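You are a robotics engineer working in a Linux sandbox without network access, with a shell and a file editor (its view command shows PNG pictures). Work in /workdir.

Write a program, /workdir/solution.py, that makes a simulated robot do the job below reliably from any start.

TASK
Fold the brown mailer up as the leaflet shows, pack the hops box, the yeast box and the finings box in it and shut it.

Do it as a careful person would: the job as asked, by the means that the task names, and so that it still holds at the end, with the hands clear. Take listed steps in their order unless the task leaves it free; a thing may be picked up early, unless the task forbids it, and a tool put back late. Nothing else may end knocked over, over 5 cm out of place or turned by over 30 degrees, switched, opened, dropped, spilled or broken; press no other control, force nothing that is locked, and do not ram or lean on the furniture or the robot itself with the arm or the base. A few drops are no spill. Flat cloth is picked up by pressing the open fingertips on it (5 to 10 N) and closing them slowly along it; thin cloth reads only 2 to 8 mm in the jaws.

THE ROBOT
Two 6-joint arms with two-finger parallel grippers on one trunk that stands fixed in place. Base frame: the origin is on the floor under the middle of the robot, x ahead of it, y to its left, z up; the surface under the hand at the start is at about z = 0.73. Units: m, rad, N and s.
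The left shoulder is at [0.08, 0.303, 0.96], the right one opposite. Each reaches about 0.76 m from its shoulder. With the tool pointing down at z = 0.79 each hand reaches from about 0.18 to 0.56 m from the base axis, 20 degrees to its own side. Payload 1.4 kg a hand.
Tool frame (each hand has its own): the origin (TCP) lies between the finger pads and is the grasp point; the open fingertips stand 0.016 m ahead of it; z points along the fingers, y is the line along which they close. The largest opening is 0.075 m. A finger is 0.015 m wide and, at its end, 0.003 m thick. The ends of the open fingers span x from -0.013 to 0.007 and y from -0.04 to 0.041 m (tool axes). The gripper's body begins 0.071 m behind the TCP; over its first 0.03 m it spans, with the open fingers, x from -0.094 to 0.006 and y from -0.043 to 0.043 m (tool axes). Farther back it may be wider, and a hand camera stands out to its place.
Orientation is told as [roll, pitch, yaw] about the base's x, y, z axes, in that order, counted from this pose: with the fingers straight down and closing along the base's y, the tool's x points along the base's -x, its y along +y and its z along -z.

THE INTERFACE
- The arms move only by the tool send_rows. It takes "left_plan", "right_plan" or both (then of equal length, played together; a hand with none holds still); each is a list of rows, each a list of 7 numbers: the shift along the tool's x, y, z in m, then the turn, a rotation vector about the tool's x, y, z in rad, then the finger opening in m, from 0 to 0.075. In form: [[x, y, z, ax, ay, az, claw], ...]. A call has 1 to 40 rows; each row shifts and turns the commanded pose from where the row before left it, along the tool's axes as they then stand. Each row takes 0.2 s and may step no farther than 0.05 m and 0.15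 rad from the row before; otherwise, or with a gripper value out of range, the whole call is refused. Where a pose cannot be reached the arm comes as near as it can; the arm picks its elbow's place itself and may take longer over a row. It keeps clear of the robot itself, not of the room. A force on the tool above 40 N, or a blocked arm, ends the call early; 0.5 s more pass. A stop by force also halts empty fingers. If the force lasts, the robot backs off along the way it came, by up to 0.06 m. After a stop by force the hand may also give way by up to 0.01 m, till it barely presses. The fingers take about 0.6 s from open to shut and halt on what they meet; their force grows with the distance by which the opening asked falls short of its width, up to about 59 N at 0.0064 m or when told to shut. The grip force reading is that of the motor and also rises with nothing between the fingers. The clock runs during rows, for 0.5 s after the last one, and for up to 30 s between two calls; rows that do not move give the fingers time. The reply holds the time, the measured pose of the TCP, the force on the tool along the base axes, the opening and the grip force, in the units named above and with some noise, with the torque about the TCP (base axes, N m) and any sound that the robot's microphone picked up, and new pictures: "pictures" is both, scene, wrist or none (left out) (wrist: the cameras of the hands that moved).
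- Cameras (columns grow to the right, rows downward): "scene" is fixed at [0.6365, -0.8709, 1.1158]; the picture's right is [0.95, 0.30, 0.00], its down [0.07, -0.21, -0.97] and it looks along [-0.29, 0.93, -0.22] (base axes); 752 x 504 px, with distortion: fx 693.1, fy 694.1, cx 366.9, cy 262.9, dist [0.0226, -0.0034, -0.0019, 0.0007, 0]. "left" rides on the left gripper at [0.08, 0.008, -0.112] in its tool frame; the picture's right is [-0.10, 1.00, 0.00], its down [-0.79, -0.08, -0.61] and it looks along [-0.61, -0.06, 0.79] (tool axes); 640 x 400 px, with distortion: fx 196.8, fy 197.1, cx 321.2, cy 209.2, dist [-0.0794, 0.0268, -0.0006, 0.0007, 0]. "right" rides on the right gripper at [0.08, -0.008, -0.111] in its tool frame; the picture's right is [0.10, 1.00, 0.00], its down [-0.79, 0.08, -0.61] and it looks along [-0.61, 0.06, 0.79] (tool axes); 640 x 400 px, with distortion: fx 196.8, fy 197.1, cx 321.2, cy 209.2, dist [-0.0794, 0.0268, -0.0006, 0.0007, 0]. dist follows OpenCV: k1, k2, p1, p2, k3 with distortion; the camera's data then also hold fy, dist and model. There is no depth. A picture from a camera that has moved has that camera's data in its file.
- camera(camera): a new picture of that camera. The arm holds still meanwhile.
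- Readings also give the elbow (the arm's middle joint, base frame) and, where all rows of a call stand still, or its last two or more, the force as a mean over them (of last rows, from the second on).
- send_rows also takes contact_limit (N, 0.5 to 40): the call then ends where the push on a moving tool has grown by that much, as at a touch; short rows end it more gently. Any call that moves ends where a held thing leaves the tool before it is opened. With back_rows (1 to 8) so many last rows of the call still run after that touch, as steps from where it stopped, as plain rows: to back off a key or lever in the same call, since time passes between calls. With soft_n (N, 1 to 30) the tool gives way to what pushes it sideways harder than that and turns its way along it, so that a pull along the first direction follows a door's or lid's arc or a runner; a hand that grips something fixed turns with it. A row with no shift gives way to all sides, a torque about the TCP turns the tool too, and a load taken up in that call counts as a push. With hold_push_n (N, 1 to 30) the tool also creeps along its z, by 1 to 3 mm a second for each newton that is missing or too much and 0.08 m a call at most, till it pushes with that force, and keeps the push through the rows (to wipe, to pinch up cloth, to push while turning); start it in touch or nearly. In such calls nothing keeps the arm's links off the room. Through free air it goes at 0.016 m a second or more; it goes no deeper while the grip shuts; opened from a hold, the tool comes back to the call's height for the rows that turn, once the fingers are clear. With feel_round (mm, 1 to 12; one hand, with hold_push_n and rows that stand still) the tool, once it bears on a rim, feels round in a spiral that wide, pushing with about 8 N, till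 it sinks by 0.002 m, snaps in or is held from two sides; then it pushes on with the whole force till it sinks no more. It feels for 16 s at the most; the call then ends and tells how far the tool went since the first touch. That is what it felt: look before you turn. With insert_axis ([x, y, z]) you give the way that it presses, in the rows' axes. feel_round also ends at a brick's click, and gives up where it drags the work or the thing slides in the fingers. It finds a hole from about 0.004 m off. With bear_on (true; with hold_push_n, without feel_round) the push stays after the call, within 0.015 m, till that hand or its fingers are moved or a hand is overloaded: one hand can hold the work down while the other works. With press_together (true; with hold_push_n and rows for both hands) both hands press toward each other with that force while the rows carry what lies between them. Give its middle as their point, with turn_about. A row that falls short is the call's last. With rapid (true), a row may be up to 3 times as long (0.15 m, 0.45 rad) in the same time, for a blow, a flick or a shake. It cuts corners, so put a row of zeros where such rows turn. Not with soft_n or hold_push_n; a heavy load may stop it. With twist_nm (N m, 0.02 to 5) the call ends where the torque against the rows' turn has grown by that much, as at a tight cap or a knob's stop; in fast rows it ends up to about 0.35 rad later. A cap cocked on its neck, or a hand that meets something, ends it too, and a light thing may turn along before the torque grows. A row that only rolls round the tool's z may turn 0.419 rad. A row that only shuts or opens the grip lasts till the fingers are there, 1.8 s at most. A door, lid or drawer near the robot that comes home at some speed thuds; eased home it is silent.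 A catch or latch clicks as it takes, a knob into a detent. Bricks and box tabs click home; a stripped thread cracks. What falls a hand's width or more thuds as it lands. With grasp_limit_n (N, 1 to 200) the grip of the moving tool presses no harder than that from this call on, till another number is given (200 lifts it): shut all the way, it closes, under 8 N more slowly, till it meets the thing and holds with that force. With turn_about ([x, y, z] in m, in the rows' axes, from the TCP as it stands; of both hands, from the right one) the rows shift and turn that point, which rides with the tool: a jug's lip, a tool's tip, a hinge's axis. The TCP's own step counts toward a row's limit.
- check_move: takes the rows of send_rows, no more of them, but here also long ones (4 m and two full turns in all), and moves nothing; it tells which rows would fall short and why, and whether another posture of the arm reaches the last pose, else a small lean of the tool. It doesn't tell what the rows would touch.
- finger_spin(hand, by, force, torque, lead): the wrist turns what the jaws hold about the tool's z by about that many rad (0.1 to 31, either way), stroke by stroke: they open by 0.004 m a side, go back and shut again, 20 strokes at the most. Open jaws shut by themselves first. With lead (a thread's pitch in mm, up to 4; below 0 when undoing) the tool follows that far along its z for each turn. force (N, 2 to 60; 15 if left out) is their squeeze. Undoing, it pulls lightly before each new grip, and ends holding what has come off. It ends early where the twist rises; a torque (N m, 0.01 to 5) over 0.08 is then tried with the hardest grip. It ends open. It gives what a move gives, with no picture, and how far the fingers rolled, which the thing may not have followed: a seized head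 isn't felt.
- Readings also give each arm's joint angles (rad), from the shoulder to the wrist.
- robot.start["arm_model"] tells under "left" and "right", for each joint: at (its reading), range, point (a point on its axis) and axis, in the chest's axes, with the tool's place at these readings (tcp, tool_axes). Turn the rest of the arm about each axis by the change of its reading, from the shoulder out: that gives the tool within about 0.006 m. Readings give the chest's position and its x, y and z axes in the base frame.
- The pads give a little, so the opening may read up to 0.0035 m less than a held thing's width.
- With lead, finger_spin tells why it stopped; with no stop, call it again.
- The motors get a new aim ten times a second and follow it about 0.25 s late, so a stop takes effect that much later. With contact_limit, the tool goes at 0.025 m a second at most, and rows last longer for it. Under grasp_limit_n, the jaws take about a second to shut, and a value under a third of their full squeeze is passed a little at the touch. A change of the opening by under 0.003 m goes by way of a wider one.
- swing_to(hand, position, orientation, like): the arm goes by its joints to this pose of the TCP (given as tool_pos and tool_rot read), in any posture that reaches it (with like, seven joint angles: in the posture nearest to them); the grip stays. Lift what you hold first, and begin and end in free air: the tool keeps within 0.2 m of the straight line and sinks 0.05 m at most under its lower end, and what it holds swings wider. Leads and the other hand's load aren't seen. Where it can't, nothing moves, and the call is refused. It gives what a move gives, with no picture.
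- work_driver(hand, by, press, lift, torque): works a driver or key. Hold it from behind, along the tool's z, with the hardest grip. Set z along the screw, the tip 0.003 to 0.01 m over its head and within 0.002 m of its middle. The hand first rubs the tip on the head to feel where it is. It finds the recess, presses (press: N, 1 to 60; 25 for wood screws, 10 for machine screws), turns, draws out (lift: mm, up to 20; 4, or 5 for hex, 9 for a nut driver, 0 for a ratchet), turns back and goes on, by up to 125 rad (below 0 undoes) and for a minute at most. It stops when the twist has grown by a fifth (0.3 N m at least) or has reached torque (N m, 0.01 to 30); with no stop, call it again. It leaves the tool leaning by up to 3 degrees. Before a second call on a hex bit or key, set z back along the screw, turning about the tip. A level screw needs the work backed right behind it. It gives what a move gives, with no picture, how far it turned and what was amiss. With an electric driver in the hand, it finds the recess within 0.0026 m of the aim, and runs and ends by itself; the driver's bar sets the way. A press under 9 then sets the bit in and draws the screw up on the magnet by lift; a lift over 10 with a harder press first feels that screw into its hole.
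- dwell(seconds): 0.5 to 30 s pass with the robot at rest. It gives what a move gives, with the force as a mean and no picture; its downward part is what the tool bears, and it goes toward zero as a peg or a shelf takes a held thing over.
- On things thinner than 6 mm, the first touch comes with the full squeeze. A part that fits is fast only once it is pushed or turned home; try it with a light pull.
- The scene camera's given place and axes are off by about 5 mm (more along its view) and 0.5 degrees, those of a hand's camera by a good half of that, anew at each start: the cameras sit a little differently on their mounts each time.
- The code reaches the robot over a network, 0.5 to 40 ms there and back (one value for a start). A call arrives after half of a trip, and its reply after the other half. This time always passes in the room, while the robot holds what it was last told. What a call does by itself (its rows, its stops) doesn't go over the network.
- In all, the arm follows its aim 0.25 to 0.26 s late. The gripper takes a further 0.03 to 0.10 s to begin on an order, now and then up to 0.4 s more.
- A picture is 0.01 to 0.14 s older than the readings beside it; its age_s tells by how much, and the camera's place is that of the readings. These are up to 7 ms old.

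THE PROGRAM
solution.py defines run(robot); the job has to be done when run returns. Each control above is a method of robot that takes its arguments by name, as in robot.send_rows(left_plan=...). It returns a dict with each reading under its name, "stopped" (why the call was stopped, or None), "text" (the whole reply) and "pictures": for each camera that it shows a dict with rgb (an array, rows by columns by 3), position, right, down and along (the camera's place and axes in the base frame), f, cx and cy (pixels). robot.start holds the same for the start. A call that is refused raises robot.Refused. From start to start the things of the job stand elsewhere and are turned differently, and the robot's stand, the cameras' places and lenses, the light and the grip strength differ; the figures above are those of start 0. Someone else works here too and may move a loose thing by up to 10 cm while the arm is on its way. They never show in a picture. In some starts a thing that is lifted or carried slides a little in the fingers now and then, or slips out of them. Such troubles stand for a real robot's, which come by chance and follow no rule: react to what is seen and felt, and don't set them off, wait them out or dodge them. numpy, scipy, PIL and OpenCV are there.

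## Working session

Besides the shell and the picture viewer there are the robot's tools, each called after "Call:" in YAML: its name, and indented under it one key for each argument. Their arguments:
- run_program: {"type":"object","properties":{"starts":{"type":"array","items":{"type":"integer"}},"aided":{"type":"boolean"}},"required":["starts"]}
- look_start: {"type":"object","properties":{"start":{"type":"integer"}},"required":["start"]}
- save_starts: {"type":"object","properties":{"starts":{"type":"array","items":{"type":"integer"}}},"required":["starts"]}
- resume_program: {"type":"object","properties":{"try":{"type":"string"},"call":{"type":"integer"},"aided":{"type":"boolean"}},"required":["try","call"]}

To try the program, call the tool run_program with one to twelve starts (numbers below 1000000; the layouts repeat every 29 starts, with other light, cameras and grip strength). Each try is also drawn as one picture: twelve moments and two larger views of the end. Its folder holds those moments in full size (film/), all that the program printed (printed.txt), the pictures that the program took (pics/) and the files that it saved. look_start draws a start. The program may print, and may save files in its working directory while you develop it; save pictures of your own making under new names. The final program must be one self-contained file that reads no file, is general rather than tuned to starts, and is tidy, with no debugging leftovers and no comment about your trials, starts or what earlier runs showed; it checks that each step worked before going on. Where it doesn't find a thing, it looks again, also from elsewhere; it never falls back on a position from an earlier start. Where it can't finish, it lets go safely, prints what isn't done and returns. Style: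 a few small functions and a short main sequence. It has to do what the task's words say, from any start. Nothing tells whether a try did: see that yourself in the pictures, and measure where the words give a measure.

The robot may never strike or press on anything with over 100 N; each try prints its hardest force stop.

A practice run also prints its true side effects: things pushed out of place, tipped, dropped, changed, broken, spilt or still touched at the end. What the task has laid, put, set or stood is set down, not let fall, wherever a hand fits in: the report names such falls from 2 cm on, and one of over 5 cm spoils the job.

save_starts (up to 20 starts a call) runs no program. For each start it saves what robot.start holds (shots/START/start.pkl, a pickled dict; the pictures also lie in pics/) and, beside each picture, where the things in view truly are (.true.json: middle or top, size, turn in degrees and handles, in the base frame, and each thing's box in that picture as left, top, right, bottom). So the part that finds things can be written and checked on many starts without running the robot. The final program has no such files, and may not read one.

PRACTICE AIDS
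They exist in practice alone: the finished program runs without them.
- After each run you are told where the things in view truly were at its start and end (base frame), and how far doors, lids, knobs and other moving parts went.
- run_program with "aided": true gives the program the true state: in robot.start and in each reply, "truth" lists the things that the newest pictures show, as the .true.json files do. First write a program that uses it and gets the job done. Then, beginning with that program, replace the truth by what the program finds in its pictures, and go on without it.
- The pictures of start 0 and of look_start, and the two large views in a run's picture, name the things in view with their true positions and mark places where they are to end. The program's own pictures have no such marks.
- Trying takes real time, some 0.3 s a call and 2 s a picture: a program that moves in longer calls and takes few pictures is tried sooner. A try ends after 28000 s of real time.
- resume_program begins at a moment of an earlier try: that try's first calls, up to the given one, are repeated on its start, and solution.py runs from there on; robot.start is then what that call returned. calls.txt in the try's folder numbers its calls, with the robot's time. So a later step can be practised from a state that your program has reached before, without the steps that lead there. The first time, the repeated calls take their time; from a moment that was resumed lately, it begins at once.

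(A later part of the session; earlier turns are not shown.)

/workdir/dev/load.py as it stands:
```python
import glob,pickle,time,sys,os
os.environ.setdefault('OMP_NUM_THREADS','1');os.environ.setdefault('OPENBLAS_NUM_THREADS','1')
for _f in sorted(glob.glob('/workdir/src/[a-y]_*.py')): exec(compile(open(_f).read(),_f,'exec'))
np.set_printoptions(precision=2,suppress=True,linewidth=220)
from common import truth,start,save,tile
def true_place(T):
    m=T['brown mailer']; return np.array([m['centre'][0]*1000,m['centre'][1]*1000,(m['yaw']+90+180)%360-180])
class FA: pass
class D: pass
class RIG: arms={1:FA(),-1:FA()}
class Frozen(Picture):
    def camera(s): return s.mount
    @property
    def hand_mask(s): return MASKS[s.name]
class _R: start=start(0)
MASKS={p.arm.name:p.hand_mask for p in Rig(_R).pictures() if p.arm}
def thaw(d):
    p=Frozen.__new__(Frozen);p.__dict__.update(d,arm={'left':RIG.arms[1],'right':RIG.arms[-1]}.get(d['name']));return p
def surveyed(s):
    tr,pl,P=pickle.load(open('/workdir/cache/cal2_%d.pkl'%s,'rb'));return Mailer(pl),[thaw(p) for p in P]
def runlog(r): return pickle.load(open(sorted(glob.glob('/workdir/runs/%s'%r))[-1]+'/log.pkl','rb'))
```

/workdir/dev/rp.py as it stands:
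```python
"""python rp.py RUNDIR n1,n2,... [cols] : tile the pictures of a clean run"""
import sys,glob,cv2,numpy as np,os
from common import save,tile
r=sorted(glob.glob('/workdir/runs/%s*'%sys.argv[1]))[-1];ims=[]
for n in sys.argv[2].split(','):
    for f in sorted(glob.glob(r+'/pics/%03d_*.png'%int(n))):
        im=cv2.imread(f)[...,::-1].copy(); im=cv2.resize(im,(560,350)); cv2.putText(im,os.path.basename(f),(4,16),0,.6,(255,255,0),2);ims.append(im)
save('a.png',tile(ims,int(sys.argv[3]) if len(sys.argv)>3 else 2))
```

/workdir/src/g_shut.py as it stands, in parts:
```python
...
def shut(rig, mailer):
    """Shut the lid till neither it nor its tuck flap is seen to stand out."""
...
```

```bash
cd /workdir && cat src/e_fold.py; cat dev/x21.py dev/x25.py dev/x28.py; sed -n 238,250p runs/099_start58000/calls.txt >/dev/null
```

```text
# ---------------------------------------------------------------- folding

# How far ahead of the robot the mailer lies to be tipped, to be folded and packed, and to be shut.
TIPPING_X, WORK_X, SHUTTING_X = 405, 365, 400
SQUARE = (79, 104)


def drag(rig, mailer, place):
    """Drag the flat blank toward a place, under the fingertips of both hands."""
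    def stop(side, spot, at, z=4, push=(0, 0, 0)):
        return np.r_[Mailer(at).stop(side, *spot, z)[:3], -70 * side, 0, -10, 0, push]

    def easiest(side):
        room = rig.arms[side].room
        return max(((40, 135), (-30, 135), (95, 120), (190, 115)),
                   key=lambda spot: min(0.3, room(stop(side, spot, mailer.place)), room(stop(side, spot, place))))

    def way(side):
        shift = (stop(side, spots[side], place) - stop(side, spots[side], mailer.place))[:2]
        ahead = shift / (np.linalg.norm(shift) + 3)
        lead = np.r_[ahead * 6, np.zeros(8)] + ground[side]
        return [stop(side, spots[side], at, 4, (*ahead * 4, -7)) + lead for at in np.linspace(mailer.place, beyond, 5)]

    spots, beyond = {side: easiest(side) for side in SIDES}, place + np.clip(0.3 * (place - mailer.place), -25, 25)
    ground = land(rig, {side: stop(side, spots[side], mailer.place) for side in SIDES})
    rig.move({side: way(side) for side in SIDES}, speed=70)  #D dragged
    rig.move({side: [at_height(arm.standing(0), z) for z in (6, 30)] for side, arm in rig.arms.items()})


def slide(rig, mailer, place):
    """Drag the flat blank till it is seen to lie at a place."""
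    for leeway in np.linspace(1, 2, 7):
        if (np.abs(mailer.place - place) < leeway * np.array([12, 16, 4.5])).all():
            return
        attempt(rig, mailer, {}, drag, place)
    raise Trouble("the blank does not slide into reach")


def at_lid(mailer, side, wall, lid, along, v, lean, pitch, opening, under=0, push=(0, 0, 0)):
    """A stop for jaws that come at the lid from its side, for these slopes of back wall and lid.

    Lean and pitch count as if the lid lay flat; the lower pad is so far under its outer face."""
    u = 61.4 + 69 * cos(wall) + along * cos(lid) + (under + 1.5) * sin(lid)
    z = 1.5 + 69 * sin(wall) + along * sin(lid) - (under + 1.5) * cos(lid)
    angles = Rotation.from_euler("YXY", (-lid, lean, pitch), degrees=True).as_euler("ZXY", degrees=True)
    return mailer.stop(side, u, v, z, *angles, opening, 1, push)


def lift_wing(rig, mailer, side):
    hold = mailer.stop(-side, 200, 115, 4, -20, -8, -32, push=(0, 0, -17))
    lift_edge(rig, side, across(mailer, side, 200, 87, pitch=-32), 61, hold)


def raise_lid(rig, mailer, side):
    """Lift a wing's edge, slide a finger under it, raise the lid by it and take the wing in the jaws."""
    def under_wing(turn, v=96, under=-3):
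        lean, pitch = blend(turn, {10: (-62, -15), 55: (-75, wing_pitch(mailer, side))})
        return at_lid(mailer, side, turn, turn, 76, v, lean, pitch, 50, under)

    slope = mailer.folds["back"] + mailer.folds["lid"] / 2 if mailer.folds["back"] > 8 else 0
    if not slope and mailer.folds["wing", side] < 18:
        achieve(rig, mailer, "the lid does not lift", {("wing", side): (9, 40)}, lift_wing, side, tries=4)
    under = min(slope - np.clip(61 * sin(mailer.folds["wing", side]) - 4, 6.5, 10), 22)
    hold_down(rig, -side, on_base(mailer, -side, -8), 70)
    travel(rig, {side: under_wing(slope, 160, under - 2)}, 70)
    rig.move({side: [under_wing(slope, v, under) for v in (154, 98)]}, speed=50)  #D under
    rig.move({side: [under_wing(turn) for turn in np.linspace(slope + 5, 58, 8)]
              + [holding_wing(mailer, side, 53, 60, 15)] * 5})  #D pinched
    check_grip(rig, side)


def wing_pitch(mailer, side):
    """The pitch of a hand on the wing at which its wrist can roll far enough to fold the back wall over."""
    return 25 + 0.16 * np.clip(side * mailer.place[1], 0, 100)


def holding_wing(mailer, side, wall, lid, wing, force=0):
    push = (-force * sin(wall), 0, force * cos(wall))
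    pitch = wing_pitch(mailer, side)
    return opened(at_lid(mailer, side, wall, lid, 76, 96, wing - 90, pitch, 3, -9 * sin(wing), push), 0)


def on_base(mailer, side, u):
    return mailer.stop(side, u, 65, 4.5, -90, 0, -30, 66, push=(0, 0, -11))


def on_side_flap(mailer, side):
    return mailer.stop(side, 10, 195, 5, -80, 0, -35, 66, push=(0, 0, -12))


def stand_back_wall(rig, mailer, side):
    """By the wing, fold the back wall far over, from where it springs back nearly upright."""
    raise_lid(rig, mailer, side)
    hold_down(rig, -side, on_side_flap(mailer, -side), 25)
    steps = ((70, 70, 12, 2), (90, 90, 5, 2), (108, 108, -5, 3), (122, 114, -15, 4), (138, 106, -15, 6))
    rig.move({side: [holding_wing(mailer, side, *step) for step in steps]}, speed=60)  #D over
    rig.wait(10)
    mailer.folds["wing", side] = 0
    rig.move({side: [holding_wing(mailer, side, wall, wall, -5) for wall in (120, 100, 82)]})
    rig.move({side: [opened(rig.arms[side].stop, 75)] * 3 + [at_lid(mailer, side, 82, 82, 110, 175, -85, 20, 75, 36)]})


def raise_front_wall(rig, mailer, side):
    """Tip the blank back by its lid, take the front wall between open jaws and bend it up with them."""
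    def tipping(slope, off=0):
        return on_lid(mailer, -side, slope, slope + mailer.folds["lid"], 60, 55, off)

    def flap(*where):
        return across(mailer, side, -61.4, 50, -90, -1, -28)(*where)

    def holding(turn):
        return flap(50 * cos(turn), 2 + 50 * sin(turn), turn - 90)

    move_by_lid(rig, mailer, -side, TIPPING_X)
    look(rig, mailer)
    wall = mailer.folds["back"]
    travel(rig, {-side: tipping(wall, 25), side: flap(79, 18, -28, 75)})
    rig.move({-side: [tipping(slope) for slope in np.linspace(wall, 45, 4)]}, speed=60)  #D tipped
    rig.move({side: [flap(68, 17, -32, 75), flap(42, 19, -38, 75)]
              + [flap(*blend(opening, {0: (27, 36), 40: (41, 21), 75: (42, 19)}), -38, opening)
                 for opening in (66, 57, 48, 40, 32, 24, 16, 8, 0, 0, 0)]}, speed=100)  #D pinched
    check_grip(rig, side, 1, 20)
    rig.move({-side: [tipping(60), tipping(wall, 25), rest_stop(rig, -side)], side: [holding(55)] * 3}, speed=100)
    mailer.place = np.array([WORK_X, rig.lane, 0.0])
    rig.move({side: [holding(turn) for turn in (80, 95, 108)]}, speed=60)  #D bent
    rig.wait(4)
    rig.move({side: [holding(80), holding(60)] + [flap(35, 42, -30, 20)] * 2 + [flap(45, 85, -20, 20)]}, speed=100)


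def push_front_wall(rig, mailer, side, peak, force=0):
    """Push the front wall over from outside to this slope, and bear on it there for a while with this force."""
    def behind(turn, force=0):
        return flap(56 * cos(turn) + 5 * sin(turn), 1.5 + 56 * sin(turn) - 4 * cos(turn), -10, 0,
                    force * sin(turn + 20), -force * cos(turn + 20))

    flap = across(mailer, side, -61.4, 22, -90, -1, -20)
    slope = mailer.folds["front"]
    travel(rig, {side: flap(69 * cos(slope) + 20, 54 * sin(slope) - 8, -4)}, 90)
    rig.move({side: [behind(turn, 2 * (turn > 100)) for turn in np.linspace(slope - 10, peak, 9)]}, speed=60)
    if force:
        bear_on(rig, side, behind(peak, force)[7:])
        rig.wait(10)
    rig.move({side: [behind(turn) for turn in np.linspace(peak - 5, 72, 4)] + [at_height(behind(72), 100)]}, speed=100)  #D stood


def stand_front_wall(rig, mailer, side):
    """Fold the front wall far over, from where it springs back upright; harder if it has been folded before."""
    hold_by_lid(rig, mailer, -side)
    look(rig, mailer, sides=[side])
    push_front_wall(rig, mailer, side, 142, 24 if 70 < mailer.folds["front"] < 83 else 21)
    release_lid(rig, mailer, -side)


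def astride(mailer, side):
    """A stop that presses the card down on both sides of where a side's ears stand."""
    return mailer.stop(side, 0, 99, 4.5, 0, 1, -18, 66, push=(0, 0, -11))


def fold_back_ear(rig, mailer, side):
    """Sweep a back ear round to its wall, from where it springs back square."""
    def beside_ear(turn, radius=46):
        out, inward = radius * cos(turn) + 4.5 * sin(turn), radius * sin(turn) - 4.5 * cos(turn)
        u, z = 61.4 + 20 * cos(wall) - inward * sin(wall), 1.5 + 20 * sin(wall) + inward * cos(wall)
        return mailer.stop(side, u, 95 + out, max(z, 16), *blend(turn, {0: (5, -55, -10), 140: (30, -30, -22)}))

    wall = mailer.folds["back"]
    travel(rig, {side: beside_ear(-15, 90)}, 90)
    rig.move({side: [beside_ear(turn) for turn in np.linspace(-25, 156, 13)]}, speed=100)  #D ear
    rig.wait(7)
    rig.move({side: [beside_ear(turn) for turn in (140, 120, 100, 80)]
              + [beside_ear(65, 70), at_height(beside_ear(70, 85), 90)]})


def fold_front_ear(rig, mailer, side):
    """Take a front ear in the jaws, turn it round to its wall and back till it stands square."""
    def on_ear(turn, opening=0, height=46):
        yaw = 90 - max(turn, 25)
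        out, inward = 36 * cos(turn), 36 * sin(turn)
        u, z = inward * sin(wall) - height * cos(wall) - 61.4, 1.5 + inward * cos(wall) + height * sin(wall)
        angles = Rotation.from_euler("YZY", (wall - 90, yaw, -12), degrees=True).as_euler("ZXY", degrees=True)
        return mailer.stop(side, u, 95 + out, z, *angles, opening)

    wall, start = min(mailer.folds["front"], 84), mailer.folds["front ear", side]
    pinch = max(start + 25, 28)
    travel(rig, {side: on_ear(start + 5, 60, 85)}, 100)
    rig.move({side: [on_ear(start + 5, 60), on_ear(start + 10, 30)]
              + [on_ear(pinch, opening) for opening in (16, 8, 8, 0, 0)]
              + [on_ear(turn) for turn in np.linspace(pinch + 15, 160, 9)]}, speed=100)  #D ear
    rig.wait(7)
    rig.move({side: [on_ear(turn) for turn in np.linspace(145, 88, 5)] + [on_ear(88, 40)] * 3 + [on_ear(88, 40, 90)]})


def fold_ears(rig, mailer, side):
    hold_down(rig, -side, astride(mailer, -side))
    for name, fold in (("back ear", fold_back_ear), ("front ear", fold_front_ear)):
        if not SQUARE[0] <= mailer.folds[name, side] <= SQUARE[1]:
            fold(rig, mailer, side)


def on_lid(mailer, side, wall, lid, along, v, off=0):
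    """A stop for fingertips on the lid's inner face, or so far off it, for these slopes of back wall and lid."""
    u = 57 + 69 * cos(wall) + along * cos(lid) - off * sin(lid)
    z = 3 + 69 * sin(wall) + along * sin(lid) + off * cos(lid)
    return mailer.stop(side, u, v, z, -45, 0, -40)


def under_flap(mailer, side, turn, radius=127):
    """A stop for a finger that bears a side flap at this slope."""
    lean, below, opening = blend(turn, {15: (-52, 20, 0), 35: (-44, 14, 0), 60: (-35, 6, 50), 85: (-22, 3, 70)})
    v, z = 98.3 + radius * cos(turn) + below * sin(turn), 1.5 + radius * sin(turn) - below * cos(turn)
    return mailer.stop(side, -3, v, z, 0, lean, -25, opening, -1, (0, -0.6 * sin(turn), 0.6 * cos(turn)))


def lift_side(rig, mailer, side):
    """Tilt the mailer by the lid to get a finger under a side flap, and bend the flap up off the table."""
    hold = rig.arms[-side].stop
    tilt = at_lid(mailer, -side, 88, 80, 95, 83, -90, 16, 0, -1.5) - holding_lid(mailer, -side, 89, 82)
    travel(rig, {side: mailer.stop(side, -3, 262, 20, 0, -52, -25)}, 100)
    rig.move({-side: [at_height(hold, hold[2]) + tilt]}, speed=60)
    rig.move({side: [under_flap(mailer, side, 16)]}, speed=80)
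    rig.move({side: [under_flap(mailer, side, turn) for turn in (26, 32)],
              -side: [at_height(hold, hold[2]), hold]}, speed=60)
    rig.move({side: [under_flap(mailer, side, turn) for turn in (45, 58, 72, 58, 45, 30)]
              + [under_flap(mailer, side, 22, 175)]}, speed=120)


def roll_side(rig, mailer, side):
    """Raise a straight side flap and roll it over the ears, with one finger behind it and one on its end."""
    def on_inner_wall(turn):
        lean, opening, radius = blend(turn, {110: (-20, 70, 48), 150: (-20, 62, 36), 180: (-25, 42, 23),
                                             200: (-20, 35, 25), 225: (-10, 34, 32), 250: (0, 30, 55)})
        v, z = 91.3 + radius * cos(turn) + 2 * sin(turn), 70.5 + radius * sin(turn) - 3 * cos(turn)
        return mailer.stop(side, -3, v, z, 0, lean, -28, opening, -1, (0, -1.5 * max(sin(turn), 0), 2 * cos(turn)))

    travel(rig, {side: under_flap(mailer, side, 20, 175)}, 100)
    rig.move({side: [under_flap(mailer, side, turn) for turn in np.linspace(20, 95, 9)]
              + [on_inner_wall(turn) for turn in (110, 130, 150, 170)]}, speed=90)  #D raised
    rig.move({side: [on_inner_wall(turn) for turn in np.linspace(185, 248, 8)]}, speed=50)  #D rolled


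def roll_side_again(rig, mailer, side):
    """Raise a side wall that has not locked with one finger; flatten its top and roll it with the other."""
    def on_outer_wall(turn, radius=56, lean=-55, opening=75, force=0):
        v, z = 97 + radius * cos(turn) + 1.5 * sin(turn), 1.5 + radius * sin(turn) - 1.5 * cos(turn)
        pitch = np.interp(lean, (-72, -55), (-15, -28))
        return mailer.stop(side, -3, v, z, 0, lean, pitch, opening, 1, (0, -1.5, -force))

    slope = max(mailer.folds["outer", side] - 17, 7)
    flattening = ((45, -70, 50), (28, -78, 42, 3), (26, -78, 42, 20), (27, -66, 42, 20))
    rolling = ((45, -55, 38), (52, -50, 30), (49, -33, 28), (39, -12, 28), (20, 0, 30))
    travel(rig, {side: on_outer_wall(0.8 * slope, 100)}, 150)
    rig.move({side: [on_outer_wall(turn) for turn in np.linspace(slope, 90, 6)]}, speed=90)  #D raised
    rig.move({side: [on_outer_wall(90, *step) for step in flattening]}, speed=30)  #D flattened
    rig.wait(8)
    rig.move({side: [on_outer_wall(90, *step) for step in rolling]}, speed=30)  #D rolled


def astride_wall(mailer, side, z, opening=0, inward=0):
    return mailer.stop(side, -3, 95 - inward, z, 0, 0, -28, opening)


def lock_wall(rig, mailer, side):
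    """Squeeze a rolled wall till its tabs are over their slots, and stroke them home."""
    steps = [(25, 24, 7), (27, 18, 4), (29, 12, 1)] + [(31, 0, 0)] * 4
    rig.move({side: [astride_wall(mailer, side, *step) for step in steps]}, speed=10, grasp_limit_n=40)  #D squeezed
    check_grip(rig, side, 6, 13)
    rig.move({side: [astride_wall(mailer, side, 30, 10.5)] * 2})
    rig.move({side: [astride_wall(mailer, side, 16)]}, speed=6, grasp_limit_n=14)  #D stroked
    rig.move({side: [astride_wall(mailer, side, z, 30) for z in (20, 20, 20, 90)]}, grasp_limit_n=200)  #D released


def trim_back_wall(rig, mailer, side):
    """Shift the hand on the lid till the back wall is nearly upright; leaning in, it would pinch the inner wall."""
    for _ in range(2):
        wanting = 85.7 - mailer.folds["back"]
        if abs(wanting) < 2:
            return
        shift = holding_lid(mailer, side, 88 + min(1.8 * wanting, 15), 90) - holding_lid(mailer, side, 88, 90)
        rig.move({side: [rig.arms[side].stop + shift]}, speed=30)  #D upright
        look(rig, mailer, sides=[-side])


def fold_side(rig, mailer, side):
    """Fold a side wall while the other hand holds the lid and keeps the back wall upright."""
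    hold_by_lid(rig, mailer, -side)
    look(rig, mailer, sides=[side])
    straight = mailer.folds["top", side] + mailer.folds["inner", side] < 30
    if straight and mailer.folds["outer", side] < 14:
        lift_side(rig, mailer, side)
        look(rig, mailer, {("outer", side): (14, 40)}, [side])
    trim_back_wall(rig, mailer, -side)
    if mailer.folds["front"] < 85 and mailer.folds["outer", side] < 80:
        push_front_wall(rig, mailer, side, 93)
    (roll_side if straight else roll_side_again)(rig, mailer, side)
    lock_wall(rig, mailer, side)
    release_lid(rig, mailer, -side)


def build_side(rig, mailer, side):
    """Fold a side wall till it is seen to stand and its tabs are heard to click."""
    wall, clicks = {("outer", side): (82, 98), ("top", side): (30, 150), ("inner", side): (30, 150)}, rig.clicks
    for _ in range(4):
        attempt(rig, mailer, wall, fold_side, side)
        if abs(mailer.folds["outer", side] - 90) < 10 and rig.clicks > clicks:
            mailer.folds |= dict.fromkeys([*wall, ("back ear", side), ("front ear", side)], 90)
            return
    raise Trouble("a side wall does not lock")


def holding_lid(mailer, side, wall, lid, push=(0, 0, 0)):
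    return at_lid(mailer, side, wall, lid, 90, 58, -90, 25, 0, -1.5, push)


def around_lid(mailer, side, wall, lid, v, opening):
    """A stop for jaws that have the lid's plane midway between them."""
    place = at_lid(mailer, side, wall, lid, 90, v, -90, 25, 0, -1.5)[:3]
    angles = at_lid(mailer, side, wall, 84 - opening / 10, 90, v, opening / 7 - 90, 25, 0)[3:6]
    return np.r_[place, angles, opening, 0, 0, 0]


def hold_by_lid(rig, mailer, side, x=WORK_X):
    """Take the lid in the jaws; by it stand the back wall upright, bring the mailer to its place and press it down."""
    slopes = {0: (90, 84), 75: (mailer.folds["back"], mailer.folds["back"] + mailer.folds["lid"])}
    travel(rig, {side: around_lid(mailer, side, *slopes[75], 170, 75)})
    rig.move({side: [around_lid(mailer, side, *blend(opening, slopes), 58, opening)
                     for opening in (*np.linspace(75, 0, 8), 0, 0)]}, speed=120)
    check_grip(rig, side)
    mailer.place = np.array([x, rig.lane, 0.0])
    lid = 90 + np.clip(mailer.folds["lid"], -8, 0)
    rig.move({side: [holding_lid(mailer, side, 90, lid), holding_lid(mailer, side, 89, lid - 1, (0, 0, -9))]}, speed=60)  #D lid held
    mailer.folds["back"] = 89


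def release_lid(rig, mailer, side):
    rig.move({side: [holding_lid(mailer, side, 86, 84)] + [around_lid(mailer, side, 84, 82, 58, 75)] * 2
              + [around_lid(mailer, side, 78, 74, v, 75) for v in (70, 170)]})


def move_by_lid(rig, mailer, side, x):
    hold_by_lid(rig, mailer, side, x)
    release_lid(rig, mailer, side)


def fold_up(rig, mailer):
    """Stand the back and front walls up, turn their ears in and roll the side walls over them."""
    nearer = LEFT if rig.lane > 20 else RIGHT
    achieve(rig, mailer, "the back wall does not stand", {"back": (62, 90), "lid": (-30, 10)}, stand_back_wall, LEFT)
    achieve(rig, mailer, "the front wall does not lift", {"front": (28, 80)}, raise_front_wall, nearer)
    upright = {"front": (83, 97)} | {("front ear", side): (-40, 10) for side in SIDES}
    achieve(rig, mailer, "the front wall does not stand", upright, stand_front_wall, nearer)
    for side in (RIGHT, LEFT):
        ears = {(name, side): SQUARE for name in ("back ear", "front ear")}
        achieve(rig, mailer, "the ears do not stay in", ears, fold_ears, side)
    for side in SIDES:
        build_side(rig, mailer, side)
def trial(robot):
    if not LOCAL: return job(robot)
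    rig,m=begin(robot);slide(rig,m,np.array([OPT.get('x1',325),rig.lane,0.]));fold_up(rig,m)
    if OPT.get('boxes'):
        for n in BOX_SLOT: pack(rig,m,n,spot_box(0,n))
    shut(rig,m)
def trial(robot):
    if LOCAL:
        robot.erect(lid=OPT.get('li',-11));robot.start=robot.reply();rig,m=begin(robot);look(rig,m)
    else: rig,m=restore(robot,*eval(open('/workdir/dev/from.txt').read()))
    shut(rig,m)
def trial(robot):
    rig,m=restore(robot,67,71)
    attempt(rig,m,{"front": (76, 96)}, stand_front_wall, RIGHT)
    for side in (RIGHT, LEFT):
        ears = {(name, side): SQUARE for name in ("back ear", "front ear")}
        achieve(rig, m, "the ears do not stay in", ears, fold_ears, side)
    for side in SIDES:
        build_side(rig, m, side)
```

```bash
cd /workdir
cat dev/sim.py | head -80; ls runs | tail -20; ls runs/100_start58000/*.pkl | tr '\n' ' '; df -h /workdir | tail -1
```

```text
"""local replica: python sim.py xN [x y psi] [k=v ...]"""
exec(open('/workdir/dev/load.py').read())
import mujoco,copy
OPT=dict(mu=0.5,pad=0.55,M=0.63,seed=0,err=0,con=1,start=6)
def prism(poly,z0,z1): return [(u,v,z) for u,v in poly for z in (z0,z1)]
def nm(k): return k if isinstance(k,str) else SIDE_NAME[k[1]][0]+'_'+k[0].replace(' ','')
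def f(a): return ' '.join('%.6f'%x for x in np.ravel(a)/1000)
SL=[(0,-5,4,3),(3,-10,7,3.2),(20,-28,7,6),(39,-42,7,11.5),(53,-58,7,16),(61,-90,7,19),(75,-90,7,20)]
def box(lo,hi): return [(x,y,z) for x in (lo[0],hi[0]) for y in (lo[1],hi[1]) for z in (lo[2],hi[2])]
def cyl(x,r,z0,z1): return prism([(x+r*cos(a),r*sin(a)) for a in range(0,360,45)],z0,z1)
def build(place):
    A=[]
    def geom(n,v,extra): A.append('<mesh name="%s" vertex="%s"/>'%(n,f(np.array(v,float))));return '<geom name="%s" type="mesh" mesh="%s" %s/>'%(n,n,extra)
    def panel(k,o):
        par,c,d,poly=PANELS[k];c=np.array([*c,1.5])
        if k[0]=='inner': poly=[p for p in poly if abs(p[1])<243]
        s='<body name="%s" pos="%s">'%(nm(k),f(c-o)) if par else '<body name="base" pos="%s" euler="0 0 %f"><freejoint/>'%(f([*place[:2],1.5]),np.radians(place[2]))
        if par: s+='<joint name="%s" axis="%d %d 0" range="-1.5 3.15" damping="0.0015" armature="2e-5" frictionloss="0.001" solimpfriction="0.999 0.9999 0.001"/>'%(nm(k),d[1],-d[0])
        s+=geom(nm(k),np.array(prism(poly,0,3))-c,'density="170" contype="1" conaffinity="7" friction="%f"'%OPT['mu'])
        return s+''.join(panel(j,c) for j in PANELS if PANELS[j][0]==k)+'</body>'
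    def arm(s):
        n='L' if s>0 else 'R';W=WRIST_TO_TIP;G='contype="2" conaffinity="5" density="300" '
        J=[((60,300*s,230),(0,0,-s)),((20,0,0),(0,1,0)),((0,0,264),(0,1,0)),((-60,0,245),(0,1,0)),((0,0,74),(-s,0,0)),((0,0,0),(0,0,-s))];x=''
        for i,(p,a) in enumerate(J):
            kp=KP[i];x+='<body pos="%s" gravcomp="1"><inertial pos="0 0 0" mass="0.3" diaginertia="1e-3 1e-3 1e-3"/><joint name="%s%d" axis="%d %d %d" ref="%f" stiffness="%f" damping="%f" armature="%f" frictionloss="%f" solimpfriction="0.99 0.999 0.001"/>'%(f(p),n,i,*a,np.pi/2*(i==4),kp,kp*.08,kp*5e-4,kp*FRICTION_LAG[i])
        x+=geom(n+'body',box((-94,-43,-117),(6,43,-85))+W,G)+geom(n+'motor',cyl(-44,30,-215,-100)+W,G)+geom(n+'cam',box((68,8*s-21,-150),(106,8*s+21,-122))+W,G)+geom(n+'brk',box((-14,-12,-140),(70,12,-130))+W,G)
        for g in (1,-1):
            x+='<body gravcomp="1"><joint name="%sf%d" type="slide" axis="0 %d 0" damping="250" armature="2"/>'%(n,g,g)
            for j,(a,b) in enumerate(((0,3),(2,5),(4,7))):
                x+=geom(n+('tip','mid','top')[j]+'+-'[g*s<0],np.array([(xx,g*y,-d) for d,x0,x1,t in SL[a:b] for xx in (x0,x1) for y in (0,t)])+W,G+'friction="%f"'%OPT['pad'])
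            x+='</body>'
        x+='</body></body>'+geom(n+'j5',box((-100,-30,44),(30,30,106)),G)
        return x+'</body>'*4
    B=panel('base',0)+arm(1)+arm(-1)
    if OPT.get('boxes'):
        for n,(l,w,h,v) in BOXES.items():
            p={'hops':(601,151,-15),'yeast':(543,-317,-75),'finings':(689,-358,-34)}[n] if OPT['boxes']==1 else (place[0],place[1]+v,0)
            B+='<body name="%s" pos="%s" euler="0 0 %f"><freejoint/>'%(n,f([*p[:2],h/2+3.2]),np.radians(p[2]))+geom(n,box((-l/2,-w/2,-h/2),(l/2,w/2,h/2)),'density="%f" contype="1" conaffinity="7" friction="0.5"'%OPT.get('dens',200))+'</body>'
    return mujoco.MjModel.from_xml_string('<mujoco><compiler angle="radian"/><option timestep="0.001" integrator="implicitfast" cone="elliptic" impratio="10" noslip_iterations="2"><flag multiccd="enable"/></option><default><geom solref="0.003 1" solimp="0.98 0.999 0.0005"/></default><asset>%s</asset><worldbody><geom name="table" type="plane" size="2 2 1" contype="4" conaffinity="3" priority="1" friction="%f"/>%s</worldbody><equality><joint joint1="Lf1" joint2="Lf-1" solref="0.003 1"/><joint joint1="Rf1" joint2="Rf-1" solref="0.003 1"/></equality></mujoco>'%(''.join(A),OPT.get('tab',.4),B))
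KP=[300,300,300,20,20,10]
GB=np.concatenate([np.array(lo)+np.array([[i,j,k] for i in (0,.33,.67,1) for j in (0,.5,1) for k in (0,.5,1)])*(np.array(hi)-lo) for lo,hi in (((-88,-52,-88),(15,52,-15)),((-100,-60,-125),(18,45,-68)),((68,-8,-150),(104,25,-120)),((-80,-36,-220),(-8,36,-125)))])
def guard(F):
    P={s:carry(F[s],GB*(1,s,1)) for s in SIDES};o={}
    for s in SIDES: dx=P[s][:,0]-150;dz=P[s][:,2]-133;o['beam'+'LR'[s<0]]=np.where((dx>0)&(dz>0),np.hypot(dx,dz),np.maximum(dx,dz)).min()
    o['arms']=np.linalg.norm(P[1][:,None]-P[-1],axis=-1).min()-15
    return o
class Fake:
    class Refused(Exception): pass
    def __init__(s,place):
        s.m=m=build(place);s.d=d=mujoco.MjData(m);s.keys=[k for k in PANELS if k!='base'];s.cj=np.array([m.joint(nm(k)).id for k in s.keys]);s.cq=m.jnt_qposadr[s.cj]
        L={'front':190,'back':190,'lid':174,'tuck':166,'front ear':65,'back ear':65,'outer':123,'top':118,'inner':116,'wing':109}
        s.M=np.array([L[k if isinstance(k,str) else k[0]] for k in s.keys])*OPT['M']/1000;s.peak=np.zeros(len(s.cj));s.ref=s.peak.copy();s.creep=s.peak.copy()
        s.k={};s.aq={};s.fq={};s.cmd={};s.w={1:75,-1:75};s.lim={1:59,-1:59};s.tq={};rng=np.random.default_rng(int(OPT['seed']));s.off={}
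        for h in SIDES:
            a=s.k[h]=Arm.__new__(Arm);a.side=h;a.foot=frame((60,300*h,230));n='LR'[h<0];s.off[h]=frame(rng.normal(size=3)*OPT['err']*(1,1,.4)+np.array(OPT.get('off',(0,0,0)))*(h>0))
            s.aq[h]=[m.joint(n+str(i)).qposadr[0] for i in range(6)];s.fq[h]=[m.joint(n+'f%d'%g) for g in (1,-1)]
            s.cmd[h]=hand_frame([340,260*h,180,0,0,0]);s.tq[h]=d.qpos[s.aq[h]]=m.qpos_spring[s.aq[h]]=s.ik(h,s.cmd[h])
            for j in s.fq[h]: d.qpos[j.qposadr[0]]=.0375
        s.touch={};s.worst={};s.film=[];s.latched=set();s.sound='';s.steps(.1);s.start=s.reply()
    def preset(s,folds,peaks={}):
        for k,a in folds.items():
            i=s.keys.index(k);s.d.qpos[s.cq[i]]=np.radians(min(a,90) if k in ('front','back') and ('front ear',1) in folds else a);s.ref[i]=np.radians(a);s.peak[i]=np.radians(peaks.get(k,min(175,a/.55+12)))
        s.steps(.5)
    def erect(s,lid=-11,tuck=0,wing=0):
        fo=dict(front=84,back=88,lid=lid,tuck=tuck)
        for h in SIDES: fo.update({(k,h):90 for k in ('front ear','back ear','outer','top','inner')});fo['wing',h]=wing
        s.latched={1,-1};s.preset(fo,dict(lid=30,tuck=0)|{('wing',h):40*(h>0) for h in SIDES})
    def ik(s,h,T): return s.k[h].inverse(np.linalg.inv(s.k[h].foot)@s.off[h]@T)
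    def steps(s,T,goal=None):
        m,d=s.m,s.d;n=int(round(T/.01));q0=dict(s.tq)
        for i in range(n):
            for h in SIDES:
                if goal and h in goal: s.tq[h]=q0[h]+(goal[h]-q0[h])*(i+1)/n
                m.qpos_spring[s.aq[h]]=s.tq[h];w=sum(d.qpos[j.qposadr[0]] for j in s.fq[h])*1000
                F=np.clip((s.w[h]-w)*9 if s.w[h]>0 else -w*20,-s.lim[h],59);v=sum(d.qvel[j.dofadr[0]] for j in s.fq[h])
                for j in s.fq[h]: d.qfrc_applied[j.dofadr[0]]=F;m.dof_damping[j.dofadr[0]]=max(300,abs(F)/.06)
            a=d.qpos[s.cq];s.peak=np.maximum(s.peak,abs(a));rg=np.maximum(.24,.5*s.peak+.12);s.ref=np.clip(s.ref,a-rg,a+np.where(s.ref>.05,.44,1)*rg)
            s.ref+=np.maximum(0,a-s.ref-.83*rg)*.01/4;m.dof_frictionloss[m.jnt_dofadr[s.cj]]=.11*s.M
            m.jnt_stiffness[s.cj]=s.M/rg;m.qpos_spring[s.cq]=s.ref+s.creep
            for h in SIDES:
096_start247
097_start248
097_start249
097_start250
097_start251
097_start252
097_start253
098_start244
098_start255
098_start256
098_start257
098_start258
098_start260
099_start14504
099_start1451
099_start290
099_start2902
099_start58000
099_start8703
100_start58000
runs/100_start58000/log.pkl runs/100_start58000/state_100.pkl runs/100_start58000/state_110.pkl runs/100_start58000/state_122.pkl runs/100_start58000/state_135.pkl runs/100_start58000/state_139.pkl runs/100_start58000/state_145.pkl runs/100_start58000/state_147.pkl runs/100_start58000/state_149.pkl runs/100_start58000/state_161.pkl runs/100_start58000/state_165.pkl runs/100_start58000/state_171.pkl runs/100_start58000/state_182.pkl runs/100_start58000/state_192.pkl runs/100_start58000/state_204.pkl runs/100_start58000/state_216.pkl runs/100_start58000/state_238.pkl runs/100_start58000/state_38.pkl runs/100_start58000/state_43.pkl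 runs/100_start58000/state_48.pkl runs/100_start58000/state_63.pkl runs/100_start58000/state_69.pkl runs/100_start58000/state_83.pkl runs/100_start58000/state_88.pkl runs/100_start58000/state_96.pkl /dev/vda        252G  9.7G   72G  12% /
```

```bash
cd /workdir && cat > dev/moved.py <<'E'
import glob,re,numpy as np
tot=0
for f in sorted(glob.glob('/workdir/runs/*/notes.txt')):
    lane=None;folded=False;n=0
    for l in open(f):
        m=re.match(r'\d+ lane \[.*\] (\S+)',l)
        if m: lane=float(m[1])
        if ' ro 8' in l or ' ro 9' in l: folded=True
        m=re.match(r'(\d+) (hops|yeast|finings) (\[.*?\]|None) err (\[.*?\]|None) \[(.*)\]',l)
        if m and len(m[5].split())==7:
            g=np.array(m[5].split(),float);n+=1
            if m[3]=='None': print(f.split('/')[3],m[1],m[2],'unseen',g[:4],'lane',lane,'packing' if folded else '');continue
            s=np.array(m[3][1:-1].split(),float);d=np.linalg.norm(s[:2]-g[:2]);a=(s[2]-g[3]+90)%180-90
            if d>20 or abs(a)>30: print(f.split('/')[3],m[1],m[2],s,'from',g[[0,1,3]],'d %.0f a %.0f'%(d,a),'lane',lane,'packing' if folded else '')
    tot+=n>0
print(tot)
E
python dev/moved.py | tail -50; sed -n 80,140p dev/sim.py | cut -c1-260
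```

```text
050_start17 17 finings unseen [ 700. -304.    5.  -48.] lane None 
050_start17 21 finings unseen [ 700. -303.    7.  -49.] lane None 
050_start17 25 finings unseen [ 700. -303.    5.  -47.] lane None 
050_start6 21 yeast [ 460. -338.  103.] from [ 538. -318.  -76.] d 81 a -1 lane None 
051_start17 17 finings unseen [ 700. -302.    5.  -47.] lane None 
051_start17 21 finings unseen [ 700. -303.    5.  -48.] lane None 
051_start17 25 finings unseen [ 692. -243.    7.  -49.] lane None 
051_start17 33 finings unseen [ 680. -237.    7.  -49.] lane None 
061_start0 22 hops unseen [128. 484.   5.  80.] lane None 
061_start0 28 hops unseen [128. 485.   5.  80.] lane None 
061_start0 34 hops unseen [128. 485.   5.  80.] lane None 
061_start0 40 hops unseen [128. 485.   5.  80.] lane None 
061_start0 46 hops unseen [128. 485.   5.  80.] lane None 
061_start0 52 hops unseen [128. 485.   5.  80.] lane None 
061_start12 175 finings [ 383. -178.    6.] from [ 331. -178.    6.] d 52 a 0 lane None packing
061_start17 17 finings unseen [ 700. -304.    5.  -47.] lane None 
061_start17 21 finings unseen [ 699. -303.    7.  -49.] lane None 
061_start17 25 finings unseen [ 700. -303.    7.  -48.] lane None 
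061_start17 29 finings unseen [ 700. -304.    7.  -50.] lane None 
061_start17 33 finings unseen [ 700. -304.    5.  -47.] lane None 
061_start17 37 finings unseen [ 699. -304.    5.  -47.] lane None 
061_start4 160 finings [ 678. -331.   73.] from [ 648. -345.   52.] d 33 a 21 lane None packing
067_start3 17 yeast [ 449. -391.  121.] from [ 387. -339.  -60.] d 81 a 1 lane None 
072_start1 211 finings [ 540. -218.   10.] from [ 591. -216.    7.] d 51 a 3 lane None packing
072_start4 17 hops [673. 124.  95.] from [603. 164. -75.] d 81 a -10 lane None 
072_start6 155 hops unseen [575. 270.   5.  -3.] lane None packing
072_start7 193 finings unseen [ 535. -270.    5.    4.] lane None packing
073_start9 17 hops [540. 221.  36.] from [459. 186.  35.] d 88 a 1 lane None 
075_start0 22 hops unseen [129. 486.   5.  80.] lane 80.0 
076_start29 213 yeast [621. 286.  30.] from [590. 295.  -1.] d 32 a 31 lane 80.0 packing
076_start49 43 finings unseen [ 411. -228.    5.   95.] lane 0.0 
076_start50 176 finings unseen [ 650. -215.    5.    8.] lane 0.0 packing
087_start32 176 yeast unseen [ 415. -345.    5.   -7.] lane 0.0 packing
087_start32 185 yeast unseen [ 413. -347.    5.   -8.] lane 0.0 packing
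55
            for h in SIDES:
                I=[s.keys.index((k,h)) for k in ('outer','top','inner')]
                if h not in s.latched and abs(a[I[0]]-1.571)<.12 and a[I[1]]+a[I[2]]>3.08 and abs(a[I[1]]-1.571)<.5: s.latched.add(h);s.sound='click click'
                if len(s.latched)==2: m.jnt_stiffness[s.cj[:2]]=(.5,3);m.qpos_spring[s.cq[:2]]=np.radians((84,90.5))
                if h in s.latched: m.jnt_stiffness[s.cj[I]]=3;m.qpos_spring[s.cq[I]]=np.pi/2
            mujoco.mj_step(m,d,10)
            if i%5==0:
                c6=np.zeros(6);now={}
                for k in range(d.ncon):
                    g=sorted(m.geom(x).name for x in d.contact.geom[k])
                    if g[0][0] in 'LR' or not ('table' in g or len(s.latched)==2 and ('ear' in g[0] or g[0]=='base' and g[1] in BOXES)): mujoco.mj_contactForce(m,d,k,c6);now[':'.join(g)]=now.get(':'.join(g),0)+c6[0]
                for k,v in now.items(): s.touch[k]=max(s.touch.get(k,0),v)
        if OPT.get('watch'):
            for k in range(d.ncon):
                g=sorted(m.geom(x).name for x in d.contact.geom[k])
                if ':'.join(g)==OPT['watch']:
                    mujoco.mj_contactForce(m,d,k,c6);b=d.body(g[1]);R=b.xmat.reshape(3,3);Fr=d.contact.frame[k].reshape(3,3)
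                    print('     w %.1f'%np.degrees(d.joint(g[1]).qpos[0]),(d.contact.pos[k]-b.xpos)@R*1000,'n',Fr[0]@R,'F',c6[:3]@Fr@R)
        s.film.append((D.n+1,d.qpos.copy()))
    def reply(s):
        m,d=s.m,s.d;r=dict(t=d.time,stopped=None,pictures={})
        for h in SIDES:
            T=np.linalg.inv(s.off[h])@s.k[h].foot@s.k[h].forward(d.qpos[s.aq[h]])@TIP_TO_TCP;n=SIDE_NAME[h]
            r.update({n+'_tool_pos':(T[:3,3]+(0,0,730))/1000,n+'_tool_rot':Rotation.from_matrix(T[:3,:3]@FINGERS_DOWN).as_euler('xyz'),n+'_gripper_width':sum(d.qpos[j.qposadr[0]] for j in s.fq[h]),n+'_ft_force':np.zeros(3),n+'_finger_force':0})
        b=d.body('base');R=b.xmat.reshape(3,3);inv={v:k for k,v in TN.items()}
        r['truth']=[dict(name='brown mailer',centre=b.xpos+(0,0,.73),yaw=np.degrees(np.arctan2(R[1,0],R[0,0]))-90,tilt=round(np.degrees(np.arccos(min(1,R[2,2])))))]+[dict(name=inv[k],now=np.degrees(d.qpos[q])) for k,q in zip(s.keys,s.cq)]
        if OPT.get('boxes'): r['truth']+=[dict(name=n+' box',centre=d.body(n).xpos+(0,0,.73),yaw=np.degrees(np.arctan2(d.body(n).xmat[3],d.body(n).xmat[0])),tilt=round(np.degrees(np.arccos(min(1,d.body(n).xmat[8]))))) for n in BOXES]
        t=['%s %.0f'%kv for kv in s.touch.items() if kv[1]>.3 and OPT['con'] and (OPT['con']>1 or not any(x in kv[0] for x in ('tip','mid','top+','top-'))) and not (kv[0] in getattr(s,'old',{}) and kv[1]>5 and abs(s.old[kv[0]]-kv[1])<4)]+['!%s %.0f'%kv for kv 
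        r['text']=', '.join(t)+('\nsound: '+s.sound if s.sound else '');s.old=s.touch;s.touch={};s.worst={};s.sound='';return r
    def go(s,T,goal):
        g=guard(s.cmd)
        for h,q in goal.items(): e=np.minimum(q-JOINT_LOW,JOINT_HIGH-q);g['%sJ%d'%('LR'[h<0],e.argmin()+1)]=e.min()*100
        for k,v in g.items(): s.worst[k]=min(s.worst.get(k,99),v)
        s.steps(T,goal)
    def send_rows(s,left_plan=None,right_plan=None,grasp_limit_n=None,**kw):
        P={h:p for h,p in ((1,left_plan),(-1,right_plan)) if p}
        for i in range(len(next(iter(P.values())))):
            for h,p in P.items():
                r=np.array(p[i]);assert np.linalg.norm(r[:3])<=.05 and np.linalg.norm(r[3:6])<=.15,r
                s.cmd[h]=s.cmd[h]@TIP_TO_TCP@nudge(np.r_[r[:3]*1000,r[3:6]])@np.linalg.inv(TIP_TO_TCP);s.w[h]=r[6]*1000
                if grasp_limit_n: s.lim[h]=min(59,grasp_limit_n)
            s.go(.2,{h:s.ik(h,s.cmd[h]) for h in P})
        s.steps(.5);return s.reply()
    def swing_to(s,hand,position,orientation):
        h=1 if hand=='left' else -1;s.cmd[h]=frame(in_mm(position),Rotation.from_euler('xyz',orientation).as_matrix()@FINGERS_DOWN)@np.linalg.inv(TIP_TO_TCP)
        s.go(1.,{h:s.ik(h,s.cmd[h])});s.steps(.4);return s.reply()
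    def dwell(s,seconds): s.steps(seconds);return s.reply()
    def draw(s,q,az,el,sc=0.85,size=(400,330)):
        m=s.m;d=mujoco.MjData(m);d.qpos[:]=q;mujoco.mj_kinematics(m,d);view=np.array([cos(el)*cos(az),cos(el)*sin(az),-sin(el)]);rt=np.array([sin(az),-cos(az),0]);dn=np.cross(view,rt)
        Z=np.full(size[::-1],1e9);im=np.full((*size[::-1],3),235,np.uint8);C=np.array([rt,dn,view]).T;ctr=np.r_[q[:2]*1000,80]
        for g in range(1,m.ngeom):
            i=m.geom_dataid[g];V=m.mesh_vert[m.mesh_vertadr[i]:][:m.mesh_vertnum[i]];Fa=m.mesh_face[m.mesh_faceadr[i]:][:m.mesh_facenum[i]]
            P=((V@d.geom_xmat[g].reshape(3,3).T+d.geom_xpos[g])*1000-ctr)@C*sc+(size[0]/2,size[1]/2,0);n=m.geom(g).name
            col=np.array((90,110,200) if n[0]=='L' else (90,180,110) if n[0]=='R' else (240,120,90) if 'ear' in n else (235,200,90) if 'inner' in n or 'tuck' in n else (215,165,110))
            for t in P[Fa]:
                nn=np.cross(t[1]-t[0],t[2]-t[0]);nn/=np.linalg.norm(nn)+1e-12
                lo=np.maximum(t[:,:2].min(0).astype(int),0);hi=np.minimum(t[:,:2].max(0).astype(int)+2,size)
                if nn[2]>-.02 or (hi<=lo).any(): continue
                mk=np.zeros((hi-lo)[::-1],np.uint8);cv2.fillConvexPoly(mk,np.int32((t[:,:2]-lo)*16),1,shift=4);y,x=np.nonzero(mk);x=x+lo[0];y=y+lo[1]
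                z=np.clip(t[0,2]-((x-t[0,0])*nn[0]+(y-t[0,1])*nn[1])/nn[2],t[:,2].min(),t[:,2].max());k=z<Z[y,x];Z[y[k],x[k]]=z[k];im[y[k],x[k]]=col*(.62+.38*nn@[.45,-.7,-.55])
        return im
```

```bash
cd /workdir && python - <<'E'
import json,numpy as np
np.set_printoptions(precision=2,suppress=True)
for n in (31,43,54,254,264,267,269,278,280,291):
    j=json.load(open('runs/099_start58000/pics/%03d_left.json'%n))
    p=np.array(j['position'])*1000-(0,0,730);a=np.array(j['along']);r=np.array(j['right'])
    print(n,p.round(),a,'yaw',round(np.degrees(np.arctan2(r[1],r[0]))-90))
E
sed -n 212,232p runs/099_start58000/calls.txt | tr '\n' ';'; cd dev; python rp.py 099_start58000 31,43,54,64 3
```

```text
31 [120. 429. 191.] [ 0.09  0.46 -0.88] yaw 79
43 [510. 336. 131.] [ 0.69 -0.57 -0.46] yaw -40
54 [480. 117. 132.] [ 0.78  0.41 -0.47] yaw 28
254 [236. 420. 131.] [ 0.74  0.49 -0.46] yaw 33
264 [339. 145. 265.] [-0.04 -0.61 -0.79] yaw -91
267 [447. 302. 130.] [ 0.89 -0.01 -0.46] yaw -1
269 [547. 158.  96.] [ 0.52  0.82 -0.23] yaw 57
278 [195. 384. 245.] [ 0.6  -0.75 -0.3 ] yaw -51
280 [399. 136. 266.] [-0.41 -0.47 -0.78] yaw -130
291 [308. 399. 129.] [ 0.83  0.31 -0.46] yaw 21
212 707.7 s send_rows;213 711.3 s send_rows;214 712.9 s send_rows;215 714.2 s send_rows;216 715.9 s send_rows;217 716.9 s send_rows;218 720.6 s send_rows;219 724.3 s send_rows;220 727.1 s send_rows;221 730.9 s send_rows;222 734.2 s send_rows;223 740.1 s send_rows;224 740.9 s send_rows;225 745.9 s send_rows;226 749.3 s send_rows;227 753.4 s send_rows;228 755.0 s send_rows;229 756.3 s send_rows;230 758.0 s send_rows;231 759.0 s send_rows;232 763.1 s send_rows;
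```

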